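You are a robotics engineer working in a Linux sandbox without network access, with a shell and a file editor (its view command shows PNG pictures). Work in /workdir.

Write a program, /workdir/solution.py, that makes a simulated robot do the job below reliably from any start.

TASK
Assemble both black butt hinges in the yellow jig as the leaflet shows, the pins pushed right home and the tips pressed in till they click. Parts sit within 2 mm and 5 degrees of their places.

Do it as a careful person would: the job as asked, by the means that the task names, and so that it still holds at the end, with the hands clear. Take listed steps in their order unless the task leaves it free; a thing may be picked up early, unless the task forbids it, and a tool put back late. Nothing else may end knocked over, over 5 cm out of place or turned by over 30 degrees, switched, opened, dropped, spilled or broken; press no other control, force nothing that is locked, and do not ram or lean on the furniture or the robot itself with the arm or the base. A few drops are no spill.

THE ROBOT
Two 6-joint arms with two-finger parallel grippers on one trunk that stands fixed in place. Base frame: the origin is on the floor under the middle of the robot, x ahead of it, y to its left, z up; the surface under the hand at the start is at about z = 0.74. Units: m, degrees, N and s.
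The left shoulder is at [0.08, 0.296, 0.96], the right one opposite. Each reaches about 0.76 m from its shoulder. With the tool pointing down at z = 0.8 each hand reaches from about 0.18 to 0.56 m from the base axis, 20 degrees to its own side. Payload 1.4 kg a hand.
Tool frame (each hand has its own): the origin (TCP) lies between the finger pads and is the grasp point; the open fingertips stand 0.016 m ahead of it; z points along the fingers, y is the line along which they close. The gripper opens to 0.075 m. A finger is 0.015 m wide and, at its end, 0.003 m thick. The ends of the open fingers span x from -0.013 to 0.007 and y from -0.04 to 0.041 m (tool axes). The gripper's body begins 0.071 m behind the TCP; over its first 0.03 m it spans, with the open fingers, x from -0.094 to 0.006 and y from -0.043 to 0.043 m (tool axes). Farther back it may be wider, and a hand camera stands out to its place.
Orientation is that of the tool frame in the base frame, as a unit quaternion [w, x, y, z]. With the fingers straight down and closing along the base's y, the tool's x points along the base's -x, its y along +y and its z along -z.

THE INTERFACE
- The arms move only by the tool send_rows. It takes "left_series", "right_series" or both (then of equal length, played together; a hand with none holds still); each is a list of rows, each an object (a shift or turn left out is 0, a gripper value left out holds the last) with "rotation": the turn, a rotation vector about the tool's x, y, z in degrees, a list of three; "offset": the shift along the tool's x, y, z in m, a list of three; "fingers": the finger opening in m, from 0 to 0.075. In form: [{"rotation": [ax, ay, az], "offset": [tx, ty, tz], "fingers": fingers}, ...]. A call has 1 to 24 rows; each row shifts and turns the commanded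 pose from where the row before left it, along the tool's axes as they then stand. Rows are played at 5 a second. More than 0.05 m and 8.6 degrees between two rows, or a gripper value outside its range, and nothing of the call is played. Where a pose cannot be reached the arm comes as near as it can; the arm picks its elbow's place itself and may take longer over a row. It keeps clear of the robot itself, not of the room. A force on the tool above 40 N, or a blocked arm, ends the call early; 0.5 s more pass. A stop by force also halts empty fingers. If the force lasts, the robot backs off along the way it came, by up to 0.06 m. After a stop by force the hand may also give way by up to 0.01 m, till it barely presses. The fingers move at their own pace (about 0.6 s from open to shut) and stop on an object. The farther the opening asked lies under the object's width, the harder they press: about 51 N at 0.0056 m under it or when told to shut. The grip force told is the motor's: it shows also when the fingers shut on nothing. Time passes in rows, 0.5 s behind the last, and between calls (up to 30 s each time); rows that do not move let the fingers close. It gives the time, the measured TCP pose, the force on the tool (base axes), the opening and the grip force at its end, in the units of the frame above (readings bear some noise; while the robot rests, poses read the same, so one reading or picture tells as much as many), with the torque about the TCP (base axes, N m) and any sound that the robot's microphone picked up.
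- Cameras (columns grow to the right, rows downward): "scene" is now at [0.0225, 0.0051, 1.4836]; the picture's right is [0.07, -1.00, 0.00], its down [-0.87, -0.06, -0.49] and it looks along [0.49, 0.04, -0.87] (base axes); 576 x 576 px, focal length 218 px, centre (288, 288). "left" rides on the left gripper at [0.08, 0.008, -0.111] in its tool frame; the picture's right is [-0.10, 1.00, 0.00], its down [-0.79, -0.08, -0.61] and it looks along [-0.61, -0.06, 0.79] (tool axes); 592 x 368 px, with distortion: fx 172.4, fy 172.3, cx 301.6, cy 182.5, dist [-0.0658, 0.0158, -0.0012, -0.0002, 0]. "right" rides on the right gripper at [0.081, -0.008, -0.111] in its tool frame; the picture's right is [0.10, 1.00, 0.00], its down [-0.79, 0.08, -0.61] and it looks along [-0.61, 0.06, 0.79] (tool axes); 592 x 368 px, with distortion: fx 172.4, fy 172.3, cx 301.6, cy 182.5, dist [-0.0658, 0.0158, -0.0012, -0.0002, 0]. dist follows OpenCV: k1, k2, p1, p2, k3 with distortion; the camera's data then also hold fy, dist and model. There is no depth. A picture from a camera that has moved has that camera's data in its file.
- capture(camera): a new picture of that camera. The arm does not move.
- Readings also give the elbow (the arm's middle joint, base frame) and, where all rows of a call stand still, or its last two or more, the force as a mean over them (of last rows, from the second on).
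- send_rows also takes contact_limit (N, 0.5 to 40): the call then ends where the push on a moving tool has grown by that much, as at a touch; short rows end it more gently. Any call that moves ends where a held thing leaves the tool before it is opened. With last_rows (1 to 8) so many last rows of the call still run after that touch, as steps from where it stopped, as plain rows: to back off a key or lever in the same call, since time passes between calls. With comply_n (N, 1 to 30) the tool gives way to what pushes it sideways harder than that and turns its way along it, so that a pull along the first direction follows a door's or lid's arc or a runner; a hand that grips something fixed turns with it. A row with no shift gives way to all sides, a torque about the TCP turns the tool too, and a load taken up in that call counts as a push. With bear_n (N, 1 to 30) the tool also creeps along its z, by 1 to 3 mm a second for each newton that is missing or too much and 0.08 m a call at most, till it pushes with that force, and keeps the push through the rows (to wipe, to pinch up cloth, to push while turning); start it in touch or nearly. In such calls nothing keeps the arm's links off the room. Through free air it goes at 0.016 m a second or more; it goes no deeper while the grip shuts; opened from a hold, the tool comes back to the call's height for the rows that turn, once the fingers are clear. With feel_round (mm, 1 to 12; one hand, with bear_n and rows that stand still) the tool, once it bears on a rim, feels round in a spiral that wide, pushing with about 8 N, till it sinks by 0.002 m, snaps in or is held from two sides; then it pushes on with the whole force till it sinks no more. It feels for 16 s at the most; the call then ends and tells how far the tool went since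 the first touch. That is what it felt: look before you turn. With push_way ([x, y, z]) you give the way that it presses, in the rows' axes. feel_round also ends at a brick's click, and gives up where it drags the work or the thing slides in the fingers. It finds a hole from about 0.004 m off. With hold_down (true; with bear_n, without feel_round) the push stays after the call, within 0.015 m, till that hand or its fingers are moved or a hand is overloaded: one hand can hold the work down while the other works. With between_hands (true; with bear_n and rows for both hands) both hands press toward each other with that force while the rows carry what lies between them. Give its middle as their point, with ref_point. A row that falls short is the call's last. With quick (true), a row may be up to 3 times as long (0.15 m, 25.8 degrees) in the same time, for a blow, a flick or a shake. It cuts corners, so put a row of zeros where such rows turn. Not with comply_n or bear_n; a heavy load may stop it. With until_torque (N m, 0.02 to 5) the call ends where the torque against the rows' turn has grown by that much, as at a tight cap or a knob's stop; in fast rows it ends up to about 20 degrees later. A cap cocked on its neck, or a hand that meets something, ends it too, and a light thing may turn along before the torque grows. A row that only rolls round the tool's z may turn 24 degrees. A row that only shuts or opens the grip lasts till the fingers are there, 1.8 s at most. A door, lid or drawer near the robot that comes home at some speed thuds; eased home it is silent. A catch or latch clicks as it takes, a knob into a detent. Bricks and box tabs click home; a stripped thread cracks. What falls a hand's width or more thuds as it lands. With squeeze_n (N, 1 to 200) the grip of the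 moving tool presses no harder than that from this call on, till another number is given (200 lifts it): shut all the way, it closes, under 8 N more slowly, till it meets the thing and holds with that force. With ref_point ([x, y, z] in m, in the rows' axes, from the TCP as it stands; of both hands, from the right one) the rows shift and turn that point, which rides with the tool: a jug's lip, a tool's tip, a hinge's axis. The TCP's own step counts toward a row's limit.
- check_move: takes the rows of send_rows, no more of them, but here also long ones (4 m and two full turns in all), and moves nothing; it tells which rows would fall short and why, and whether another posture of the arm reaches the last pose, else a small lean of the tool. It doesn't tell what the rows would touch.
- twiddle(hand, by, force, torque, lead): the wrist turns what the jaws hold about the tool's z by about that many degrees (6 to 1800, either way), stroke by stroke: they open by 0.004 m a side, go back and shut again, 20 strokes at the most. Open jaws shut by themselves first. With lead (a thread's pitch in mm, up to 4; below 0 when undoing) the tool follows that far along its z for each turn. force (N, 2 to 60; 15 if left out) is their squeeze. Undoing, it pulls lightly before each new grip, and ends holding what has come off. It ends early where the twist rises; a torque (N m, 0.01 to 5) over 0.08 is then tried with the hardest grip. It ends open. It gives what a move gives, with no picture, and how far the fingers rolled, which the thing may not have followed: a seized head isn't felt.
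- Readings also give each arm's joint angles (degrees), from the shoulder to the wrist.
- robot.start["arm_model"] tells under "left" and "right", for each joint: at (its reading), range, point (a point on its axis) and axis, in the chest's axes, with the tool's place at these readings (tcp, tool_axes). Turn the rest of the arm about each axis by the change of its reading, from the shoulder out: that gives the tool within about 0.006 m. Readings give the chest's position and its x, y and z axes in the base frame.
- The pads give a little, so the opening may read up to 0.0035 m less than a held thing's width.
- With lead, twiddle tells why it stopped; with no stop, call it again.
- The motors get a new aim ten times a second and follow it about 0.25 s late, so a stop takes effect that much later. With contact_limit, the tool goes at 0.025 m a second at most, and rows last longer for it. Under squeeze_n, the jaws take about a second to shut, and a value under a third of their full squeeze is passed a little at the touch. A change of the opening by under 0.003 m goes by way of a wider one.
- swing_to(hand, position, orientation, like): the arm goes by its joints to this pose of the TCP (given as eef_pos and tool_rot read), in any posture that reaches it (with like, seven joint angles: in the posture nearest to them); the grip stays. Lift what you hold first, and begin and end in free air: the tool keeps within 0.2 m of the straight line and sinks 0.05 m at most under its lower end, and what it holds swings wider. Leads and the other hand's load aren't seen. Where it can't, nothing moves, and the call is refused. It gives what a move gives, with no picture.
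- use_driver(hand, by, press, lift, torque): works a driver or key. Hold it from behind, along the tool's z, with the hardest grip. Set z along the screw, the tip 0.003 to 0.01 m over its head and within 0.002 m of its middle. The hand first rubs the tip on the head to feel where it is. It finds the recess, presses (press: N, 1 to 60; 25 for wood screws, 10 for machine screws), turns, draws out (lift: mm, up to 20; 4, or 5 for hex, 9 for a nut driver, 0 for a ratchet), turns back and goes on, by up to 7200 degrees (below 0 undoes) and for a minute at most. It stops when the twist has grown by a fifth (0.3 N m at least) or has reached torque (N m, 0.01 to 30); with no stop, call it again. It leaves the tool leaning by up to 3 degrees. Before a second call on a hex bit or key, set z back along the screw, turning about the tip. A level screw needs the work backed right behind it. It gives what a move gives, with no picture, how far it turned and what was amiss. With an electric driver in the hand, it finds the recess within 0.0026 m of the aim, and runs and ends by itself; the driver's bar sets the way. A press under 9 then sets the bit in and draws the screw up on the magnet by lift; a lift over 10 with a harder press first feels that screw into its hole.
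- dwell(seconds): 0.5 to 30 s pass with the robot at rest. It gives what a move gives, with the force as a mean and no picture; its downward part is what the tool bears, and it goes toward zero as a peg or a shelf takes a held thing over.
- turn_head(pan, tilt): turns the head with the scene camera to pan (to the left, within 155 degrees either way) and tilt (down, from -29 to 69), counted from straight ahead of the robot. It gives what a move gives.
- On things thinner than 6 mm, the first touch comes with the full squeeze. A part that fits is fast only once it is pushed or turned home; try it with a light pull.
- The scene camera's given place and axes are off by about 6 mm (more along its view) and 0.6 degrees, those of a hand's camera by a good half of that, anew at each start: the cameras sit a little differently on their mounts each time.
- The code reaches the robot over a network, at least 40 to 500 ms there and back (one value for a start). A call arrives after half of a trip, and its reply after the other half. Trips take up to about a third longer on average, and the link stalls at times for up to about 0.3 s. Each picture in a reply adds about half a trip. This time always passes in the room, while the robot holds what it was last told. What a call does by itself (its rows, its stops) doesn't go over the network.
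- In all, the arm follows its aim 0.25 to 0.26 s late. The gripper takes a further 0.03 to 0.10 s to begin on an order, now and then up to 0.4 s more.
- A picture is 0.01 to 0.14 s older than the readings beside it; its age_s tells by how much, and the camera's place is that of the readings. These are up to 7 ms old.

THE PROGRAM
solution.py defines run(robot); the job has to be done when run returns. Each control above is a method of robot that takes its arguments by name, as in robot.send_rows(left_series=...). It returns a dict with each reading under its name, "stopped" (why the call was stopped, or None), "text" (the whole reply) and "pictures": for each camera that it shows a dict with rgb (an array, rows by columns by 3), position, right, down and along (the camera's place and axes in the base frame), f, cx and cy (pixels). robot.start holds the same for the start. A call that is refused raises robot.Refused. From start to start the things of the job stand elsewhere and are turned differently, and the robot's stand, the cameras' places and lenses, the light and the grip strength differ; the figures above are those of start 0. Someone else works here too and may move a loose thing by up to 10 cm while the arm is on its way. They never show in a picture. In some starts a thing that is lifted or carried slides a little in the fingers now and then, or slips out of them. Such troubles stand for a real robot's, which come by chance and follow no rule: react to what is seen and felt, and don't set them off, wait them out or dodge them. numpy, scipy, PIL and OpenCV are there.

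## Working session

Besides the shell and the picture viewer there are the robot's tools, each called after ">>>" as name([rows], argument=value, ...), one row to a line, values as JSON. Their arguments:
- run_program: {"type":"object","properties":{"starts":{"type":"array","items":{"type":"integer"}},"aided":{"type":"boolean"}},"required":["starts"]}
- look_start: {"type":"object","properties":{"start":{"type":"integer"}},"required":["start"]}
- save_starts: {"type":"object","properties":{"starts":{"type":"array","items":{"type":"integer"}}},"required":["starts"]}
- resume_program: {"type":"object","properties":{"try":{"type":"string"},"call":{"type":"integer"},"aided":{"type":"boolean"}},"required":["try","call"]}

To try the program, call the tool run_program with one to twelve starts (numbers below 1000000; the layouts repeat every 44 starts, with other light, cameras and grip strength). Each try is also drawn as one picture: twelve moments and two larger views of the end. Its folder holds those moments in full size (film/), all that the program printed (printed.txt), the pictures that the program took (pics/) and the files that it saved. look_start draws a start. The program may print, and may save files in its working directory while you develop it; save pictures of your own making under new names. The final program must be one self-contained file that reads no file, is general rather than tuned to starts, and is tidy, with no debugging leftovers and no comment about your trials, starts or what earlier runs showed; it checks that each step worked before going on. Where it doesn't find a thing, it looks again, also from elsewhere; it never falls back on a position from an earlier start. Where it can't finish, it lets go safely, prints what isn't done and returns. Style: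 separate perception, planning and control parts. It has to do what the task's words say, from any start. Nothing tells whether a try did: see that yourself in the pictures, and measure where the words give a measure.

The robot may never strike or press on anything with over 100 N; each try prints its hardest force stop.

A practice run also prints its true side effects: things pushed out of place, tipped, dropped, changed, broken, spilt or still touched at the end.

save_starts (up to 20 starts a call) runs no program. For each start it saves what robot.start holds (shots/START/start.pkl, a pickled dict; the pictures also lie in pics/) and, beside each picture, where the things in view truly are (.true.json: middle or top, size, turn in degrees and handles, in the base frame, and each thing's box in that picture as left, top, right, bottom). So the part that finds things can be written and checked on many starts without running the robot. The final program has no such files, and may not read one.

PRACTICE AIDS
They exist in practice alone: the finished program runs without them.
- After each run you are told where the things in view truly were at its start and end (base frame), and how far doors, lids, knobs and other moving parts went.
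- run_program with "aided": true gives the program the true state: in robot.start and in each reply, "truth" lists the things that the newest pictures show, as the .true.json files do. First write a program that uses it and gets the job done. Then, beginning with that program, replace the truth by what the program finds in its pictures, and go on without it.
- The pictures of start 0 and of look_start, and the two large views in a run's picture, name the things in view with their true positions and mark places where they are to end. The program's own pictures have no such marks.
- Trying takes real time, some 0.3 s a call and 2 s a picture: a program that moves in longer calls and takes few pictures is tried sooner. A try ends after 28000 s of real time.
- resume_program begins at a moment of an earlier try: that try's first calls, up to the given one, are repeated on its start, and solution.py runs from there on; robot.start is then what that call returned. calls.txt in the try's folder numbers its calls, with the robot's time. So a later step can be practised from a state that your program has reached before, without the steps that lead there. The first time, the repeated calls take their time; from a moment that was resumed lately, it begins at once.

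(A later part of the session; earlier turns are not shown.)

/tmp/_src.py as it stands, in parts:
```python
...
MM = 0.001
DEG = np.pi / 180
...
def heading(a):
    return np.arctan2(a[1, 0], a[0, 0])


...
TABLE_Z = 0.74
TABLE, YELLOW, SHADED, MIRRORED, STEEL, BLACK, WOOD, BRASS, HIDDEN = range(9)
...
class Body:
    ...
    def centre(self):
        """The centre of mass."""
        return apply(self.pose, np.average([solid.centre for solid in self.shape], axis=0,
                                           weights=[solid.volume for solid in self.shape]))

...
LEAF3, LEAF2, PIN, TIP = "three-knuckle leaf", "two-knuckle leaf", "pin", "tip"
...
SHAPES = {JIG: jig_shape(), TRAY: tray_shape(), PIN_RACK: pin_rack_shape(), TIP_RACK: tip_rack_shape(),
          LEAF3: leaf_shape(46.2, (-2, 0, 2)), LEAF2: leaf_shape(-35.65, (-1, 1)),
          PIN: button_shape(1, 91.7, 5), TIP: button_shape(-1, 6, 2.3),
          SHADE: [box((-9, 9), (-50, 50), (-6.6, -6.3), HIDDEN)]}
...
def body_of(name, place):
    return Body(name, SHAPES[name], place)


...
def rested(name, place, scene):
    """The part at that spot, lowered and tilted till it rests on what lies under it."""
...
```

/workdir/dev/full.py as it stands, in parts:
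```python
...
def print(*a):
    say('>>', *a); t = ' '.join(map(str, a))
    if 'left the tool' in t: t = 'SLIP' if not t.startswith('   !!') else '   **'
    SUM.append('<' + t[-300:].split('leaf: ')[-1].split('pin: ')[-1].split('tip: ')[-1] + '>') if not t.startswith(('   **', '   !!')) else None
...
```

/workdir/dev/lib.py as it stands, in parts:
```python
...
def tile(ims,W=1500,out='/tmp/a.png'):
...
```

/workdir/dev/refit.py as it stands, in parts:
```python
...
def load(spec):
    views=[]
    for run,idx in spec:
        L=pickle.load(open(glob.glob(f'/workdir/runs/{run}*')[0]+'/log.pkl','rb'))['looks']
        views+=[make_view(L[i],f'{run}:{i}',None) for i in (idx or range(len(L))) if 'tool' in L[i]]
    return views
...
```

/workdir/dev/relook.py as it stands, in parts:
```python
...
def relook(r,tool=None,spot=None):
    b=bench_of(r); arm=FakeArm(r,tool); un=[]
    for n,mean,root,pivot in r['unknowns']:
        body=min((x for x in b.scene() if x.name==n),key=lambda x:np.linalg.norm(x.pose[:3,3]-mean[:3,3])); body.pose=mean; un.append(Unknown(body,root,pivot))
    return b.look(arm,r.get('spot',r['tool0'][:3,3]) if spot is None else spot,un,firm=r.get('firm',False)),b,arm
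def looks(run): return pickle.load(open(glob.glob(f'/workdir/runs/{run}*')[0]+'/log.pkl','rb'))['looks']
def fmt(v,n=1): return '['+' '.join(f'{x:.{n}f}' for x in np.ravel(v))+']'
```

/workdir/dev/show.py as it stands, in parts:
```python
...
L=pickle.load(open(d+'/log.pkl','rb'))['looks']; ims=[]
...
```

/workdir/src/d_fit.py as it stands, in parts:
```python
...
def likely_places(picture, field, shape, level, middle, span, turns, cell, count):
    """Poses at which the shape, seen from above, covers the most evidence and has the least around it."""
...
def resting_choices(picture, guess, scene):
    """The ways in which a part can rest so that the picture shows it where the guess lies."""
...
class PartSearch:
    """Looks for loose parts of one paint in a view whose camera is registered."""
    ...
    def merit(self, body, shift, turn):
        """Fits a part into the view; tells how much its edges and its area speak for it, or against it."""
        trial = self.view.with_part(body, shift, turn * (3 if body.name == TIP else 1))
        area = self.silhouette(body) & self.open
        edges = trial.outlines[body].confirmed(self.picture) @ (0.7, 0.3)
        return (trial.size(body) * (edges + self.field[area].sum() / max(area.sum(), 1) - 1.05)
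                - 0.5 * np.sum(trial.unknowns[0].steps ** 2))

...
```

```bash
cd /workdir && sed -n 32,90p runs/027_start206/notes.txt | cut -c1-300; echo; sed -n 45,68p runs/027_start209/notes.txt | cut -c1-300; sed -n 151,168p runs/027_start209/notes.txt | cut -c1-300
```

```text
=== pin c78 t=104.5
L18 c81 survey r surprise[-1.7 -3.4 0.3 0.0 1.4 -4.7] sup 0.93/137 0.2s
   see pin [429.9 -322.9 764.3] yaw 0.3 tilt 0.0 True  TRUE[-19 -332 24] err[0.8 -4.0 0.3] tilt90 z[0.758, 0.771] 1.5s
   see pin [478.1 -322.9 764.3] yaw -0.0 tilt 0.0 True  TRUE[29 -332 24] err[1.1 -4.2 0.3] tilt90 z[0.758, 0.771] 1.5s
   plan (s25 l0>4) [-1] grip [0.0 -12.6 8.0] strain 0.0 0.0 0.6s
L19 c83 take r surprise[1.6 -1.2 0.7 0.5 0.3 0.6] sup 0.88/98 0.82/43 moved[-0.5 -1.0 -0.0 -0.0 0.0 0.4] TRUE[-19 -332 24] err[0.1 -5.0 0.3] tilt90 z[0.758, 0.771] 0.1s
L20 c85 take r surprise[-0.5 0.4 0.2 -0.1 0.1 0.0] sup 0.85/91 0.80/40 moved[-0.1 0.1 -0.0 -0.0 0.0 -0.1] TRUE[-19 -332 24] err[-0.0 -4.9 0.3] tilt90 z[0.758, 0.771] 0.1s
L21 c91 take r surprise[0.2 -2.2 -0.2 -0.1 0.2 -0.1] sup 0.82/92 0.82/39 moved[0.1 -0.1 -0.0 -0.0 -0.0 0.1] TRUE[-19 -332 24] err[0.0 -5.0 0.3] tilt90 z[0.758, 0.771] 0.1s
L22 c98 take r surprise[0.1 0.3 -0.8 -0.0 0.2 0.0] sup 0.88/97 0.87/15 slid[0.1 0.6 0.1 -0.1 0.0 -0.5] TRUE[-21 -332 57] err[0.7 -4.2 -0.2] tilt90 z[0.79, 0.804] 0.1s
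>>    !! call 100 stopped: stopped in row 12 (right hand): the held thing left the tool; the commanded pose is now the measured one
>> far hinge, pin: the right arm stopped in row 12 (right hand): the held thing left the tool; the commanded pose is now the measured one
=== pin c102 t=142.1
L23 c105 survey r surprise[-4.2 2.0 -0.6 -0.0 0.5 -0.0] sup 0.71/686 0.4s
L24 c107 survey r surprise[-0.9 0.4 -1.2 -0.3 0.0 0.1] sup 0.72/576 0.4s
L25 c109 survey r surprise[-0.4 -0.1 -0.1 0.2 -0.2 0.1] sup 0.83/125 0.1s
   see pin [478.0 -323.1 764.3] yaw 0.2 tilt 0.0 True  TRUE[29 -332 24] err[0.9 -4.4 0.3] tilt90 z[0.758, 0.771] 1.4s
L26 c111 survey r surprise[-0.0 0.3 -0.5 0.4 -0.5 -0.1] sup 0.79/396 0.3s
L27 c113 survey r surprise[0.2 0.2 -0.5 -0.1 0.1 -0.1] sup 0.53/240 0.6s
   see pin [472.8 -284.5 767.4] yaw 178.0 tilt 1.9 False  TRUE[29 -332 24] err[-4.8 -0.4 4.0] tilt90 z[0.758, 0.771] 2.5s
   plan (s25 l8>4) [-1] grip [-1.1 -12.6 7.9] strain 0.0 0.0 0.7s
L28 c115 take r surprise[2.7 2.2 0.6 -0.3 -0.7 0.1] sup 0.92/90 0.46/38 moved[5.1 -2.9 1.7 2.4 -0.1 0.2] TRUE[29 -332 24] err[0.4 -3.4 4.1] tilt90 z[0.758, 0.771] 0.1s
L29 c117 take r surprise[0.3 0.2 0.8 -0.1 -0.2 0.0] sup 0.88/91 0.43/40 moved[-0.0 -0.2 0.0 -0.0 0.0 0.4] TRUE[29 -332 24] err[0.6 -3.5 4.1] tilt90 z[0.758, 0.771] 0.1s
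L30 c120 take r surprise[-0.0 -0.1 -0.2 0.1 -0.2 -0.1] sup 0.86/91 0.41/41 moved[-0.3 0.8 -0.0 -0.0 0.0 -0.1] TRUE[29 -332 24] err[0.3 -2.8 4.1] tilt90 z[0.758, 0.771] 0.1s
>> far hinge, pin: something is in the right hand's way
>> putting back: something is in the right hand's way
   feed False c132-136 short 33.6 till 20.0 miss [0.8 -0.4 33.6 0.1 -0.2 0.0] F [-3.4 0.4 7.2] lead [-2 0 -19 0 1 -0]
=== pin c139 t=199.8
L31 c143 survey r surprise[0.4 0.1 -0.7 0.3 0.2 0.2] sup 0.95/154 0.1s
   see pin [478.4 -323.2 764.3] yaw -0.1 tilt 0.0 True  TRUE[29 -332 24] err[1.5 -4.5 0.3] tilt90 z[0.758, 0.771] 1.7s
L32 c145 survey r surprise[0.8 -1.9 -0.6 -0.3 -0.0 -0.2] sup 0.87/146 0.1s
   see pin [478.1 -322.9 764.3] yaw 0.2 tilt 0.0 True  TRUE[29 -332 24] err[1.0 -4.2 0.3] tilt90 z[0.758, 0.771] 1.9s
L33 c147 survey r surprise[-0.1 1.4 -0.4 0.7 0.1 0.3] sup 0.96/141 0.1s
   see pin [478.0 -322.7 764.3] yaw 0.1 tilt 0.0 True  TRUE[29 -332 24] err[1.0 -4.0 0.3] tilt90 z[0.758, 0.771] 1.8s
L34 c149 survey r surprise[-3.1 -1.3 0.3 -0.1 -1.4 -0.4] sup 0.94/87 0.1s
   see pin [478.8 -323.0 764.3] yaw -0.2 tilt 0.0 True  TRUE[29 -332 24] err[1.9 -4.3 0.3] tilt90 z[0.758, 0.771] 2.2s
L35 c151 survey r surprise[-0.6 0.9 0.3 0.2 0.1 0.1] sup 0.91/107 0.1s
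L36 c153 survey r surprise[-2.1 0.4 0.3 0.1 -0.8 0.1] sup 0.89/132 0.1s
   see pin [479.5 -323.6 764.3] yaw -1.6 tilt 0.0 True  TRUE[29 -332 24] err[3.0 -4.9 0.3] tilt90 z[0.758, 0.771] 2.2s
   see pin [476.1 -182.8 745.2] yaw 1.3 tilt 2.3 False  TRUE[25 -193 5] err[3.3 -3.1 -0.5] tilt88 z[0.734, 0.756] 2.2s
   plan (s30 l0>4) [-1] grip [0.0 -11.7 12.3] strain 0.0 0.0 1.3s
L37 c155 take r surprise[-0.5 -4.1 1.0 0.3 0.3 -0.8] sup 0.93/268 0.90/39 moved[-1.2 0.6 -0.2 0.5 -0.0 -0.3] TRUE[25 -193 5] err[2.4 -2.4 -0.3] tilt88 z[0.734, 0.756] 0.2s
L38 c158 take r surprise[0.5 -0.7 0.3 0.1 0.1 -0.2] sup 0.86/285 0.90/38 moved[-0.0 0.2 0.0 0.0 -0.0 -0.0] TRUE[25 -193 5] err[2.3 -2.2 -0.3] tilt88 z[0.734, 0.756] 0.2s
L39 c161 take r surprise[-0.0 -0.4 -0.7 -0.4 0.0 -0.0] sup 0.77/281 0.67/36 moved[-0.2 -0.1 -0.2 -0.2 -0.0 0.1] TRUE[25 -193 5] err[2.1 -2.3 -0.6] tilt88 z[0.734, 0.756] 0.3s
L40 c167 take r surprise[-0.3 -0.0 -0.2 -0.1 -0.1 0.0] sup 0.95/225 0.84/18 slid[-0.2 -0.2 -0.2 0.0 0.0 0.4] TRUE[23 -193 55] err[1.3 -2.6 0.5] tilt87 z[0.784, 0.807] 0.2s
L41 c169 approaches r surprise[-0.8 3.9 -1.2 -0.8 0.6 0.6] sup 0.67/260 0.54/20 slid[-0.1 -0.2 0.1 0.0 0.0 0.1] injig[-2.8 -149.2 28.0 -0.9 -3.3 0.8] TRUE[52 -114 59] err[-0.3 2.8 -1.1] tilt89 z[0.789, 0.809] 0.7s
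L42 c172 approaches r surprise[-0.6 0.7 -0.1 -0.1 0.2 0.2] sup 0.59/213 0.58/19 slid[-0.0 0.0 0.1 0.0 0.0 0.0] injig[-0.8 -147.5 0.3 -0.4 -4.0 0.2] TRUE[54 -112 31] err[0.1 2.5 -0.4] tilt90 z[0.762, 0.78] 0.9s
L43 c174 approaches r surprise[0.8 0.4 0.8 -0.2 -0.1 0.4] sup 0.59/222 0.62/18 slid[0.0 -0.0 -0.0 0.0 -0.0 -0.0] injig[0.4 -146.4 0.2 -0.4 -3.8 0.1] TRUE[55 -112 31] err[0.4 3.6 -0.6] tilt90 z[0.762, 0.78] 0.9s
   feed True c174-178 short 81.7 till 83.0 miss [-0.5 -81.7 -0.4 0.0 0.2 0.1] F [-1.5 -0.8 -0.4] lead [2 3 1 0 -0 -0]
   feed True c178-183 short 51.3 till 52.0 miss [-0.4 -51.3 -0.3 -0.0 -0.2 0.2] F [0.2 -0.7 -0.4] lead [3 5 1 0 -0 -0]
L44 c186 grip_anew r surprise[-1.3 1.9 -1.3 -0.1 0.1 0.4] sup 0.64/332 0.29/26 moved[-0.1 -0.4 0.0 0.0 0.0 -0.0] injig[-0.2 -102.2 0.0 0.0 -4.0 -0.0] TRUE[54 -68 30] err[0.8 3.8 0.5] tilt91 z[0.759, 0.78] 0.4s
   feed True c190-203 short -0.1 till 4.0 miss [0.0 0.1 1.1 -0.1 -0.2 -0.2] F [0.5 -0.9 3.3] lead [3 8 -3 1 -1 0]
   press True [0.2 2.7 1.7]F[1 -2 2] [0.1 7.6 2.2]F[-1 -7 2] [-0.2 8.8 2.5]F[-1 -10 2] [0.7 4.3 1.4]F[1 -1 1]
L45 c213 measure_head r surprise[-0.7 -1.3 -2.1 -0.6 0.3 -0.1] sup 0.72/684 0.6s
   gap 0.81
L46 c217 push_home r surprise[-1.2 0.4 -0.8 0.1 -0.1 0.2] sup 0.73/486 0.3s
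   feed False c220-228 short -2.5 till -3.0 miss [-0.8 2.5 -0.8 -0.8 0.3 -0.5] F [-0.1 -2.2 2.2] lead [2 8 -0 2 -1 1]
   press True [-0.7 3.7 -0.0]F[0 -5 3] [-1.1 4.9 0.6]F[0 -7 0] [-0.9 6.3 0.5]F[-1 -11 0] [-0.7 2.2 -0.6]F[-2 -3 1]
L47 c239 measure_head r surprise[0.0 -0.8 -0.5 -0.1 0.1 -0.1] sup 0.70/680 0.6s
   gap 0.04

=== pin c111 t=164.4
L24 c114 survey r surprise[-3.8 -5.1 -3.6 -0.1 0.4 -1.4] sup 0.76/131 0.3s
   see pin [535.4 -324.4 764.3] yaw 1.8 tilt 0.0 True  TRUE[-19 -332 24] err[1.0 -1.6 0.3] tilt90 z[0.758, 0.771] 2.1s
   see pin [586.1 -323.9 764.3] yaw 0.8 tilt 0.0 True  TRUE[29 -332 24] err[3.9 -1.7 0.3] tilt90 z[0.758, 0.771] 2.1s
   plan (s25 l4>28) [-1] grip [-0.6 -12.6 8.0] strain 0.0 0.0 0.8s
L25 c116 take r surprise[8.2 2.5 -1.1 0.6 3.4 0.7] sup 0.89/90 0.75/40 moved[1.1 -1.8 -0.0 -0.0 -0.0 -0.2] TRUE[-19 -332 24] err[2.2 -3.5 0.3] tilt90 z[0.758, 0.771] 0.1s
L26 c119 take r surprise[1.5 0.0 -0.7 0.1 1.1 0.5] sup 0.84/87 0.72/33 moved[0.0 0.2 -0.0 -0.0 0.0 -0.1] TRUE[-19 -332 24] err[2.3 -3.3 0.3] tilt90 z[0.758, 0.771] 0.1s
L27 c122 take r surprise[0.4 -2.4 0.6 -0.0 0.5 -0.1] sup 0.77/79 0.75/33 moved[0.0 0.3 -0.0 -0.0 -0.0 0.2] TRUE[-19 -332 24] err[2.2 -3.0 0.3] tilt90 z[0.758, 0.771] 0.1s
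L28 c133 take r surprise[-0.4 -0.1 -1.3 -0.1 0.4 0.1] sup 0.90/91 0.84/18 slid[-0.1 0.4 0.3 -0.0 -0.0 0.2] TRUE[-20 -332 59] err[1.7 -2.3 -1.0] tilt90 z[0.792, 0.805] 0.1s
L29 c135 approaches r surprise[1.2 -3.7 -5.1 -1.4 2.2 -0.6] sup 0.59/198 0.65/17 slid[0.2 0.2 -0.1 -0.0 0.0 0.0] injig[-1.0 -158.5 28.6 -1.8 -21.6 -0.2] TRUE[54 -121 57] err[0.4 0.5 1.0] tilt89 z[0.788, 0.807] 0.2s
L30 c138 approaches r surprise[-0.9 -1.3 -0.8 -0.4 0.3 -0.1] sup 0.54/145 0.67/16 slid[-0.0 0.0 0.1 -0.0 0.0 0.1] injig[-0.9 -152.1 -0.4 -0.4 -23.8 -0.2] TRUE[55 -114 29] err[-0.8 -0.1 0.8] tilt90 z[0.76, 0.778] 0.6s
L31 c140 approaches r surprise[0.4 -1.5 0.3 -0.2 0.1 0.0] sup 0.49/159 0.59/18 slid[0.0 0.0 -0.0 -0.1 0.0 0.1] injig[-1.2 -146.7 -0.7 -0.3 -23.7 0.1] TRUE[54 -108 29] err[-0.2 -0.7 0.6] tilt91 z[0.759, 0.778] 0.7s
L32 c143 approaches r surprise[0.3 -0.2 -0.0 -0.3 0.1 -0.1] sup 0.61/167 0.58/18 slid[0.0 0.1 -0.0 -0.0 -0.0 0.0] injig[-0.3 -144.2 0.2 -0.3 -24.0 0.3] TRUE[55 -106 30] err[-0.4 -0.2 0.5] tilt91 z[0.76, 0.779] 0.9s
   feed True c143-146 short 81.1 till 83.0 miss [-0.4 -81.1 -0.0 0.1 -0.3 0.3] F [-3.0 -1.5 0.4] lead [3 5 5 0 -0 -0]
   feed True c146-151 short 51.8 till 52.0 miss [1.5 -51.8 1.4 0.0 -0.0 -0.0] F [-1.8 -1.6 -0.1] lead [1 5 2 0 -0 -0]
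L33 c155 grip_anew r surprise[-1.8 0.5 -1.6 -0.4 0.1 -0.1] sup 0.62/257 0.58/23 moved[0.2 -2.9 0.0 0.0 0.0 -0.0] injig[-0.7 -105.2 0.0 0.0 -24.0 -0.0] TRUE[55 -65 30] err[-0.7 -2.2 0.5] tilt91 z[0.76, 0.78] 0.3s
   feed False c161-170 short 22.6 till 4.0 miss [0.8 -22.6 1.3 -0.8 0.0 -0.5] F [-3.2 -3.5 1.8] lead [3 21 5 3 -1 1]
   feed True c171-180 short 3.1 till 4.0 miss [0.7 -3.1 1.2 -0.1 -0.1 -0.2] F [-5.5 -3.0 3.7] lead [-1 16 -2 2 -0 1]
   press True [0.3 4.6 3.3]F[1 -2 0] [0.4 6.6 3.2]F[-1 -8 4] [0.1 8.2 3.5]F[-3 -11 3] [1.0 3.1 1.5]F[-5 -3 2]
>> far hinge, pin: something is in the right hand's way
=== pin c195 t=289.4
L34 c202 measure_head r surprise[-0.9 -0.9 -4.1 -0.4 0.9 0.3] sup 0.61/606 0.6s
   gap -0.27
=== tip c202 t=296.6
=== tip c449 t=672.0
L82 c452 measure_head l surprise[-1.1 -2.2 0.2 0.2 -0.3 -0.1] sup 0.61/470 0.5s
   gap -0.81
=== tip c452 t=677.0
L83 c454 measure_head l surprise[-0.3 -0.4 -0.4 0.1 -0.2 0.0] sup 0.80/744 0.5s
   gap -0.67
=== pin c454 t=680.8
L84 c457 measure_head r surprise[1.2 -3.1 -2.0 0.0 0.2 -0.2] sup 0.53/387 1.9s
   gap 2.14
L85 c459 push_home r surprise[-2.5 0.7 -1.1 0.5 -0.0 -0.0] sup 0.69/411 0.4s
   feed False c461-470 short -2.8 till -3.0 miss [-0.0 2.8 -0.3 -0.5 0.3 -0.4] F [-1.5 -2.6 0.9] lead [-0 12 5 1 -1 1]
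   press True [-0.1 4.6 1.1]F[2 -2 1] [-0.2 6.0 0.7]F[-5 -8 2] [-0.5 7.7 1.1]F[-4 -10 2] [0.2 2.6 -0.2]F[-0 -0 1]
L86 c481 measure_head r surprise[0.7 -1.8 -1.0 0.2 0.2 0.1] sup 0.58/395 0.5s
   gap 0.34
=== pin c481 t=728.8
L87 c485 measure_head r surprise[0.4 -1.6 -1.2 -0.1 0.2 -0.0] sup 0.63/598 0.5s
   gap 0.46
>> Both hinges are assembled.
```

```bash
cd /workdir && cat dev/show.py | head -50; cat dev/calls.py; python3 dev/calls.py 027_start206 118 139 | cut -c1-220
```

```text
# usage: show.py run_dir scale looks... [-c x0,y0,x1,y1] [-n]: overlays of fitted looks
import sys; sys.path.insert(0,'/workdir/dev')
from lib import *
globals().update({k:v for k,v in load_src(PARTS[:4]).items() if k[:2]!='__'})
a=sys.argv[1:]; crop=None; bare='-n' in a
if bare: a.remove('-n')
if '-c' in a: i=a.index('-c'); crop=tuple(map(int,a[i+1].split(','))); a=a[:i]+a[i+2:]
d=glob.glob(f'/workdir/runs/{a[0]}*')[0]
L=pickle.load(open(d+'/log.pkl','rb'))['looks']; ims=[]
for i in map(int,a[2:]):
    r=L[i]; p=Picture(r['shot']); tool=r.get('tool',r['tool0']); p.pose=tool@r['mount']
    scene=[body_of(*b) for b in r.get('scene',r['scene0'])]+[Body('hand',hand_shape(r['gap'],1.),tool)]
    outs=[Outline(p,body_of(*b),scene) for b in r.get('fitted',r['scene0'])]
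    for o in outs: o.match(p,2)
    ims.append(label(overlay(p,[] if bare else outs,float(a[1]),crop or ((0,0,592,250) if bare else None)),f"L{i} {r['where']}"))
tile(ims)
# usage: calls.py run first last [arm]
import sys; sys.path.insert(0,'/workdir/dev')
from relook import *
d=pickle.load(open(glob.glob(f'/workdir/runs/{sys.argv[1]}*')[0]+'/log.pkl','rb')); a,b=int(sys.argv[2]),int(sys.argv[3])
cmd={}; st=pickle.loads(list(d['states'].values())[0]); KIN={}
for nm,x in zip(('left','right'),st['arms']): KIN[nm]=Kinematics.__new__(Kinematics); KIN[nm].__dict__.update(x['kin'])
def jl(arm,P,c,r):
    q=np.radians(np.delete(r[f'{arm}_joint angles'],2)); qc=KIN[arm].solve(c,q); qp=KIN[arm].solve(P,q)
    return 'dq'+(fmt((qc-q)/DEG) if qc is not None else 'X')+(' fk'+fmt((qp-q)/DEG) if '-k' in sys.argv and qp is not None else '')
for n,name,k,r in d['calls']:
    for arm in ('left','right'):
        if f'{arm}_eef_pos' not in r: continue
        w,x,y,z=r[f'{arm}_tool_rot']; P=pose(r[f'{arm}_eef_pos'],Rotation.from_quat([x,y,z,w]).as_matrix())
        if name=='swing_to' and k['hand']==arm:
            w,x,y,z=k['orientation']; cmd[arm]=pose(k['position'],Rotation.from_quat([x,y,z,w]).as_matrix())
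        if f'{arm}_series' in k:
            c=cmd.get(arm,P)
            for row in k[f'{arm}_series']: c=c@pose(row['offset'],rot(np.array(row['rotation'])*DEG))
            cmd[arm]=P if r['stopped'] or 'out of reach' in r['text'] else c
            if a<=n<=b: print(n,arm[0],len(k[f'{arm}_series']),'pos',fmt(P[:3,3]*1000),'lead',fmt(twist_between(P,cmd[arm])*U),'F',fmt(r[f'{arm}_force']),'J',fmt(np.delete(r[f'{arm}_joint angles'],2),0),jl(arm,P,cmd[arm],r),f"g{r[f'{arm}_finger_gap']*1000:.1f}",r['stopped'] or '',r.get('heard') or '', *( [r['text'][:300]] if '-t' in sys.argv else []))
    if a<=n<=b and name=='capture': print(n,'capture')
118 r 3 pos [479.3 -247.9 781.0] lead [-1.6 -0.3 -3.6 0.2 0.6 0.0] F [-0.6 -0.9 0.6] J [10 54 72 66 112 98] dq[-0.2 0.4 0.1 -0.2 -0.3 -0.3] g21.9  
119 r 1 pos [477.4 -248.1 779.0] lead [-0.9 0.1 -2.6 0.3 0.5 0.2] F [0.4 -0.2 0.4] J [10 54 73 65 112 98] dq[-0.1 0.5 -0.3 0.1 -0.3 -0.4] g21.9  
120 capture
121 r 1 pos [478.3 -248.1 777.1] lead [-1.8 -0.6 -3.3 0.1 0.8 0.1] F [1.1 0.8 0.2] J [10 54 73 65 112 98] dq[-0.1 0.6 -0.3 0.3 -0.3 -0.4] g21.9  
122 r 1 pos [475.7 -248.2 774.8] lead [-0.3 -0.7 -1.7 0.1 0.4 0.2] F [3.5 0.6 -0.5] J [10 54 73 65 112 98] dq[-0.2 0.4 -0.4 0.1 -0.2 -0.4] g21.9  
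123 r 1 pos [475.8 -247.9 774.6] lead [0.5 -1.2 -0.6 0.2 0.2 -0.1] F [0.4 0.2 0.6] J [10 54 73 65 112 98] dq[-0.2 0.2 -0.3 0.1 -0.1 -0.1] g21.9  
124 r 1 pos [475.7 -248.8 774.7] lead [1.3 -0.7 0.4 0.2 -0.1 -0.2] F [0.3 1.0 -0.6] J [10 54 73 65 112 98] dq[-0.2 0.0 -0.3 0.1 -0.1 0.0] g21.9  
125 r 1 pos [475.9 -248.6 774.4] lead [2.0 -0.7 1.7 0.3 -0.2 -0.1] F [1.8 0.3 0.3] J [10 54 73 65 112 98] dq[-0.2 -0.1 -0.5 0.2 -0.1 -0.2] g21.9  
126 r 1 pos [475.9 -248.7 774.9] lead [2.7 -0.5 2.4 0.3 -0.4 -0.1] F [-1.3 -0.4 0.0] J [10 54 73 65 112 98] dq[-0.2 -0.2 -0.3 -0.0 -0.1 -0.2] g21.9  
127 r 1 pos [476.3 -247.3 775.2] lead [3.0 -1.7 3.0 0.3 -0.7 -0.3] F [-2.1 -0.5 0.6] J [10 54 73 65 112 98] dq[-0.4 -0.3 -0.4 -0.1 -0.1 -0.1] g21.9  
128 r 1 pos [477.3 -248.6 775.3] lead [2.0 -0.4 2.9 0.2 -0.4 -0.2] F [-1.5 -0.2 -0.7] J [10 54 73 65 112 98] dq[-0.2 -0.2 -0.3 0.1 -0.1 -0.1] g9.2  
129 r 3 pos [477.1 -248.8 777.4] lead [-0.4 -0.1 29.9 0.1 0.3 0.1] F [-2.2 -1.3 -13.0] J [10 54 73 65 112 98] dq[-0.1 -2.5 -2.6 5.3 -0.1 -0.2] g9.2  
130 r 7 pos [477.1 -248.6 775.1] lead [-0.4 -0.4 -0.1 0.2 0.3 0.0] F [-1.0 1.0 -0.3] J [10 54 73 65 112 98] dq[-0.2 0.2 -0.3 0.4 -0.3 -0.3] g9.2  
131 r 5 pos [476.8 -248.5 777.0] lead [-0.3 -0.4 30.3 0.3 0.4 0.1] F [-3.4 -1.7 -13.7] J [10 54 73 65 112 98] dq[-0.2 -2.4 -2.7 5.4 -0.3 -0.3] g9.2  
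132 r 7 pos [477.2 -248.3 775.2] lead [-0.8 -0.4 -0.6 0.3 0.5 -0.1] F [1.5 1.1 0.5] J [10 54 73 65 112 98] dq[-0.2 0.3 -0.4 0.5 -0.3 -0.1] g9.2  
133 r 2 pos [477.1 -248.3 774.7] lead [-0.7 -0.4 -5.1 0.3 0.5 -0.1] F [-2.0 1.1 1.9] J [10 54 73 65 112 98] dq[-0.2 0.7 -0.2 -0.2 -0.3 -0.1] g9.2  
134 r 2 pos [477.4 -248.5 773.8] lead [-1.0 -0.2 -9.2 0.3 0.5 -0.1] F [-2.6 -0.5 3.6] J [10 54 73 65 112 98] dq[-0.2 1.3 0.1 -0.8 -0.3 -0.1] g9.2  
135 r 2 pos [477.8 -248.3 773.6] lead [-1.4 -0.4 -14.0 0.2 0.7 -0.2] F [-2.0 0.3 4.8] J [10 54 73 65 112 98] dq[-0.1 1.8 0.2 -1.4 -0.3 -0.1] g9.2  
136 r 2 pos [478.0 -248.7 773.3] lead [-1.7 0.0 -18.7 0.2 0.8 -0.2] F [-3.4 0.4 7.2] J [10 54 73 65 112 98] dq[-0.1 2.3 0.4 -2.1 -0.3 -0.1] g9.2  
137 r 1 pos [479.8 -247.4 767.3] lead [-3.5 -1.3 -12.7 0.0 1.4 -0.0] F [-1.2 -0.2 1.3] J [10 54 74 63 112 98] dq[-0.2 2.0 -0.4 -0.2 -0.3 -0.2] g22.3  
138 r 5 pos [478.2 -241.5 780.6] lead [3.8 2.7 4.2 0.3 -0.9 -0.2] F [-0.4 -0.4 -0.6] J [11 54 71 67 111 99] dq[0.1 -0.3 -0.7 0.2 -0.2 0.4] g22.3  
139 r 2 pos [483.0 -238.2 786.1] lead [1.9 1.3 3.3 0.4 -0.5 0.2] F [1.4 0.1 -0.3] J [11 54 70 67 111 100] dq[0.1 -0.3 -0.2 -0.1 -0.1 -0.2] g22.3  
```

```bash
cd /workdir && python3 dev/show.py 027_start206 1.5 27 28 -n; python3 - <<'E'
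import pickle,glob,collections
# grip gaps by part
import numpy as np
G=collections.defaultdict(list)
for d in sorted(glob.glob('runs/02[3-7]_*')):
    try: L=pickle.load(open(d+'/log.pkl','rb'))
    except Exception as e: continue
    for r in L['looks']:
        if r.get('held') is not None or True:
            pass
    ks=L['looks'][0].keys()
    for r in L['looks']:
        if 8e-3<r['gap']<16e-3:
            nm=[b[0] for b in r.get('fitted',[])]
            G[nm[-1] if nm else None].append(r['gap']*1000)
print(ks)
for k,v in G.items(): print(k,len(v),np.percentile(v,[0,1,10,50,90,100]).round(1))
E
```

```text
Traceback (most recent call last):
  File "<stdin>", line 11, in <module>
IndexError: list index out of range
```

View /tmp/a.png

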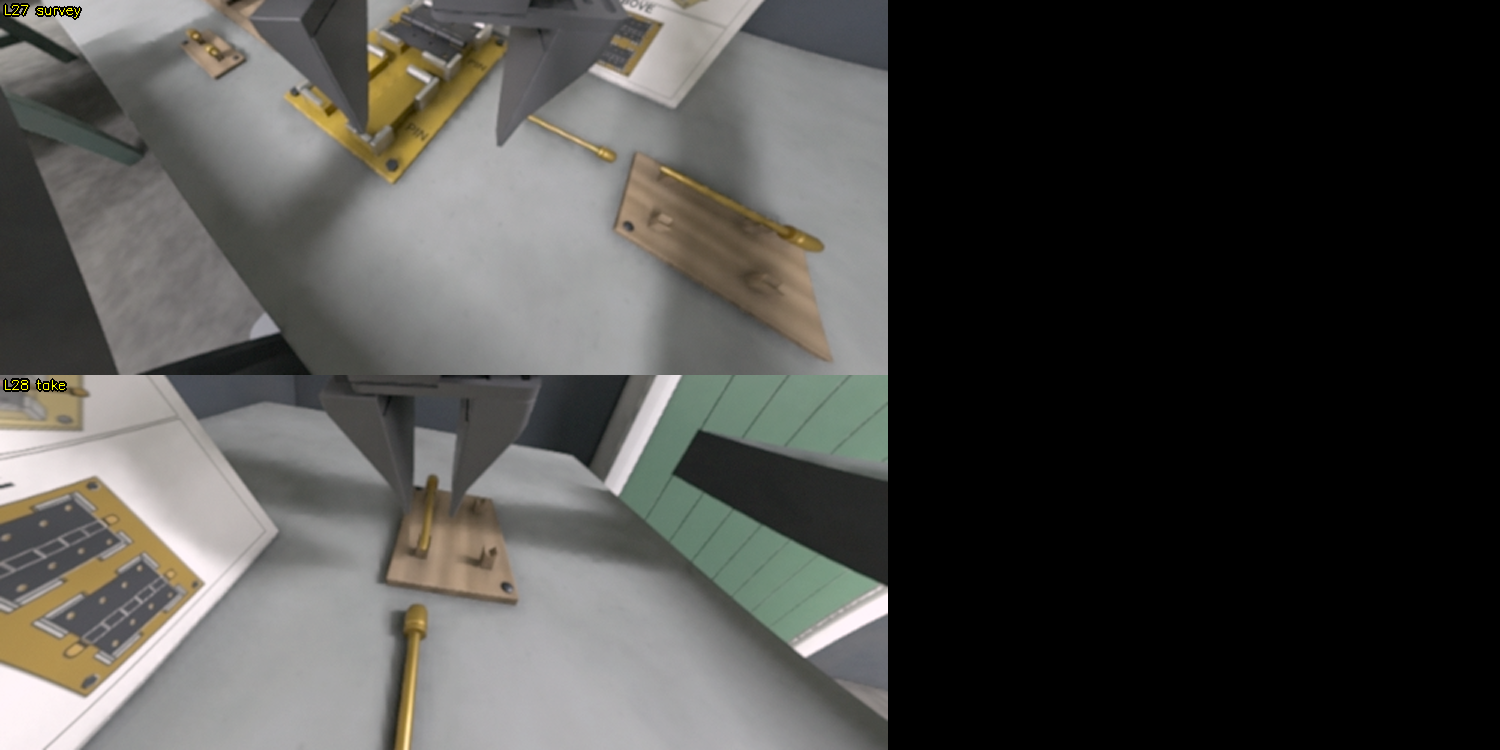

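```bash
cd /workdir && python3 dev/show.py 027_start206 1.0 23 24 25 26 31 32 -n -c 0,0,592,300; cat dev/t_survey.py; cat dev/relook.py
```

```text
# re-runs all logged surveys of aided runs, and compares with the truth
import sys; sys.path.insert(0,'/workdir/dev')
from relook import *
from multiprocessing import Pool
OWN={LEAF3: (19.6, 0, 0), LEAF2: (-14.6, 0, 0), PIN: (0, 38, 0), TIP: (0, 5, 0)}
def one(run):
    L=looks(run); i=0; out=[]
    steps=[n for n in pickle.load(open(glob.glob(f'/workdir/runs/{run}*')[0]+'/log.pkl','rb'))['notes']]
    kind={}; cur=None
    for n in steps:
        if n.startswith('==='): cur=n[4:].rsplit(' c',1)[0]
        if n.startswith('L'): kind[int(n.split()[0][1:])]=cur
    for i,r in enumerate(L):
        if r['where']!='survey' or 'tool' not in r or not r.get('truth'): continue
        if i and L[i-1]['where']=='survey' and np.allclose(L[i-1]['spot'],r['spot']) : continue
        name=kind[i]; names=LEAVES if name in LEAVES else (name,); spot=r['spot']; paint=SHAPES[name][0].paint
        try: view,b,arm=relook(r)
        except Trouble as t: out.append(f'{i}:{t}'); continue
        ex=[body_of(k,s) for k in names for s in b.slots(k) if np.abs(s[:3,3]-spot).max()<0.22]
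        S=PartSearch(view,paint); c=[(m,p) for m,p in S.candidates(names,spot,ex) if b.leaflet.distances(p.centre()[None])[0]>-0.02]; found=S.best(c); two=''
        if any(not b.in_slot(p) for p in found) and L[i+1]['where']=='survey':
            S2=PartSearch(relook(L[i+1])[0],paint); c=[(m+1.5*S2.merit(p,0.6,1),p) for m,p in c]; found=S.best(c); two='+'
        jig=b.fixtures[JIG].pose; tj=np.r_[np.round((jig[:2,3]-(0.45,0.03))/0.05)*0.05+(0.45,0.03),TABLE_Z]
        known=[x for x in b.loose if x.name in names]
        T=[t for t in r['truth'] if any(k in t['name'] for k in names)]; s=[]
        mine=lambda p: apply(inverse(jig)@p.pose,np.array(OWN[p.name])*MM)+tj
        for p in found+known:
            cand=[t for t in T if p.name in t['name']]
            t=min(cand,key=lambda t:np.linalg.norm(t['centre']-mine(p)),default=None); e=np.linalg.norm(t['centre']-mine(p))*1000 if t else 999
            if e<20: T.remove(t)
            if p in found: s.append(f"{[m for m,q in c if q is p][0]:.0f}"+('' if b.in_slot(p) else 's')+(f'(ERR {e:.0f})' if e>4.5 else ''))
        s+=[f'MISS{fmt((t["centre"]-tj)*1000,0)}' for t in T if np.abs(np.array(t['centre'])-spot).max()<0.2]
        out.append(f'{i}{name[:2]}{two}:'+','.join(s))
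    return run+' '+'  '.join(out)
runs=sorted(os.path.basename(d) for a in sys.argv[1:] for d in glob.glob(f'/workdir/runs/{a}*'))
with Pool(2) as P:
    for s in P.imap(one,runs): print(s)
# replays logged looks with the present src
import sys; sys.path.insert(0,'/workdir/dev')
from lib import *
G=load_src(); globals().update({k:v for k,v in G.items() if k[:2]!='__'})
class FakeErr:
    def __init__(s,cov): s.cov=cov
    def predict(s,*a): return np.zeros(6),s.cov
    def learn(s,*a): pass
class FakeArm:
    def __init__(s,r,tool=None):
        s.name=r['arm']; s.side=1 if s.name=='left' else -1; s.r=r; s.tool=r['tool0'] if tool is None else tool; s.error=FakeErr(r['cov']); s.angles=s.travel=None; s.reading=r['reading']; s.gap=r['gap']; s.mount=r['mount']
        s.held=r['held'] and body_of(r['held'][0],pose()); s.hold=r['held'] and r['held'][1]
    def capture(s): return Picture(s.r['shot'])
    def learn(s,*a): pass
def bench_of(r):
    bodies=[body_of(*b) for b in r['scene0']]
    b=Bench({x.name:x for x in bodies[:4]}); b.loose=bodies[4:]
    return b
def relook(r,tool=None,spot=None):
    b=bench_of(r); arm=FakeArm(r,tool); un=[]
    for n,mean,root,pivot in r['unknowns']:
        body=min((x for x in b.scene() if x.name==n),key=lambda x:np.linalg.norm(x.pose[:3,3]-mean[:3,3])); body.pose=mean; un.append(Unknown(body,root,pivot))
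    return b.look(arm,r.get('spot',r['tool0'][:3,3]) if spot is None else spot,un,firm=r.get('firm',False)),b,arm
def looks(run): return pickle.load(open(glob.glob(f'/workdir/runs/{run}*')[0]+'/log.pkl','rb'))['looks']
def fmt(v,n=1): return '['+' '.join(f'{x:.{n}f}' for x in np.ravel(v))+']'
```

View /tmp/a.png

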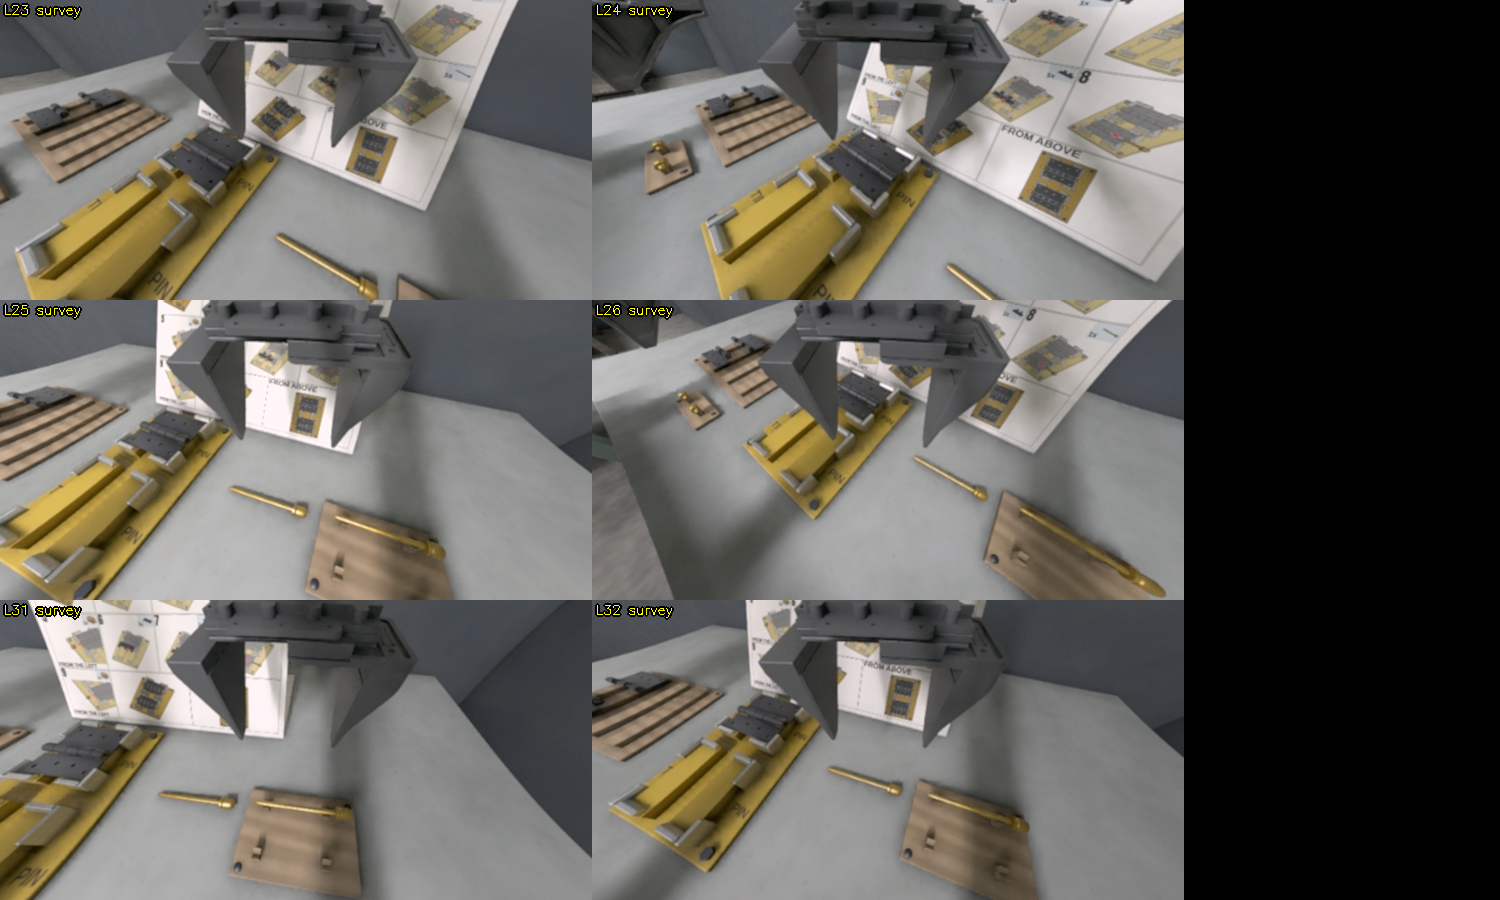

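```bash
cd /workdir && cat > dev/x9.py <<'E'
import sys; sys.path.insert(0,'/workdir/dev')
from relook import *
run,name=sys.argv[1],{'pin':PIN,'tip':TIP}[sys.argv[2]]
L=looks(run); ims=[]
for i in map(int,sys.argv[3:]):
    r=L[i]; view,b,arm=relook(r); S=PartSearch(view,BRASS); spot=r['spot']
    print('L',i,'spot',fmt(spot*1000,0),'loose',[(x.name[:3],fmt(x.centre()*1000,0)) for x in b.loose if x.name==name])
    for place in likely_places(S.picture,S.field,SHAPES[name],TABLE_Z+20*MM,spot,0.22,np.arange(0,360,6)*DEG,2*MM,6):
        s=f'  place {fmt(place[:3,3]*1000,0)} {heading(place)/DEG:.0f}:'
        for body in resting_choices(S.picture,body_of(name,place),S.scene):
            m=S.merit(body,3.5,4); b2=rested(name,body.pose,S.scene); m2=S.merit(b2,1.5,2)
            s+=f' [{fmt(body.centre()*1000,0)} {heading(body.pose)/DEG:.0f} m{m:.0f} {m2:.0f}]'
        print(s)
    ims.append(cv2.cvtColor((S.field*255).astype(np.uint8),cv2.COLOR_GRAY2RGB))
tile(ims)
E
python3 dev/x9.py 027_start206 pin 23 25 26 31 36
```

```text
L 23 spot [501 -108 762] loose []
  place [649 -40 760] 84: [[646 -34 746] 82 m-9 -8] [[645 -36 748] 83 m-8 -8]
  place [611 -36 760] -96: [[644 -33 744] -100 m-4 -4]
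  place [661 -42 760] 84: [[653 -34 744] 83 m-9 -13]
  place [589 -34 760] -96: [[623 -32 745] -98 m-18 -17]
  place [683 -44 760] 84: [[678 -40 744] 81 m-17 -16]
  place [677 -208 760] 84: [[673 -213 746] 82 m-6 -7]
L 25 spot [471 -198 762] loose []
  place [479 -346 760] 0: [[478 -323 764] 0 m54 53]
  place [479 -272 760] 180: [[478 -293 765] -179 m1 -1]
  place [479 -334 760] 0: [[477 -314 766] -2 m-0 1]
  place [479 -358 760] 0: [[479 -332 762] 6 m27 31] [[478 -331 764] -0 m-3 -6]
  place [479 -284 760] 180: [[478 -304 764] 180 m-20 -19] [[478 -305 765] -180 m-20 -19]
  place [479 -260 760] 180: [[478 -289 764] 179 m-5 -3]
L 26 spot [381 -108 762] loose []
  place [477 -266 760] 180: [[473 -285 768] 178 m25 14]
  place [479 -314 760] 0: [[479 -295 760] 5 m-9 -15] [[482 -301 754] 1 m-9 -8]
  place [479 -254 760] 180: [[476 -271 764] 180 m-1 -1] [[482 -279 754] 178 m5 3]
  place [479 -326 760] 0: [[474 -302 767] -2 m3 -13] [[482 -312 754] -2 m14 5]
  place [479 -242 760] 180: [[475 -265 766] 168 m-0 -16] [[482 -266 753] -180 m-2 4]
  place [477 -278 760] 180: [[475 -295 766] 178 m4 5]
L 31 spot [478 -286 762] loose []
  place [480 -344 760] 0: [[479 -324 764] 0 m22 22]
  place [480 -270 760] 180: [[478 -291 766] 180 m11 6]
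  place [480 -356 760] 0: [[479 -329 763] 4 m8 -4] [[479 -325 764] -0 m5 21]
  place [480 -282 760] 180: [[479 -302 764] 179 m-14 -15]
  place [480 -332 760] 0: [[478 -313 766] -1 m-8 -9]
  place [480 -258 760] 180: [[481 -280 764] 176 m-21 -21]
L 36 spot [507 -286 762] loose []
  place [481 -344 760] 0: [[481 -324 764] -3 m1 -2] [[488 -327 753] -4 m3 4]
  place [481 -272 760] 180: [[481 -294 766] -178 m-16 -16] [[490 -293 754] -179 m-14 -11]
  place [481 -356 760] 0: [[481 -335 763] 6 m-18 -16] [[489 -331 752] -3 m-8 -3]
  place [481 -332 760] 0: [[481 -313 767] -2 m-25 -26] [[490 -313 753] -1 m-21 -18]
  place [481 -284 760] 180: [[483 -304 764] 180 m-22 -31] [[491 -303 753] -179 m-18 -18]
  place [481 -260 760] 180: [[483 -286 764] 179 m-21 -28] [[491 -284 753] -179 m-16 -13]
```

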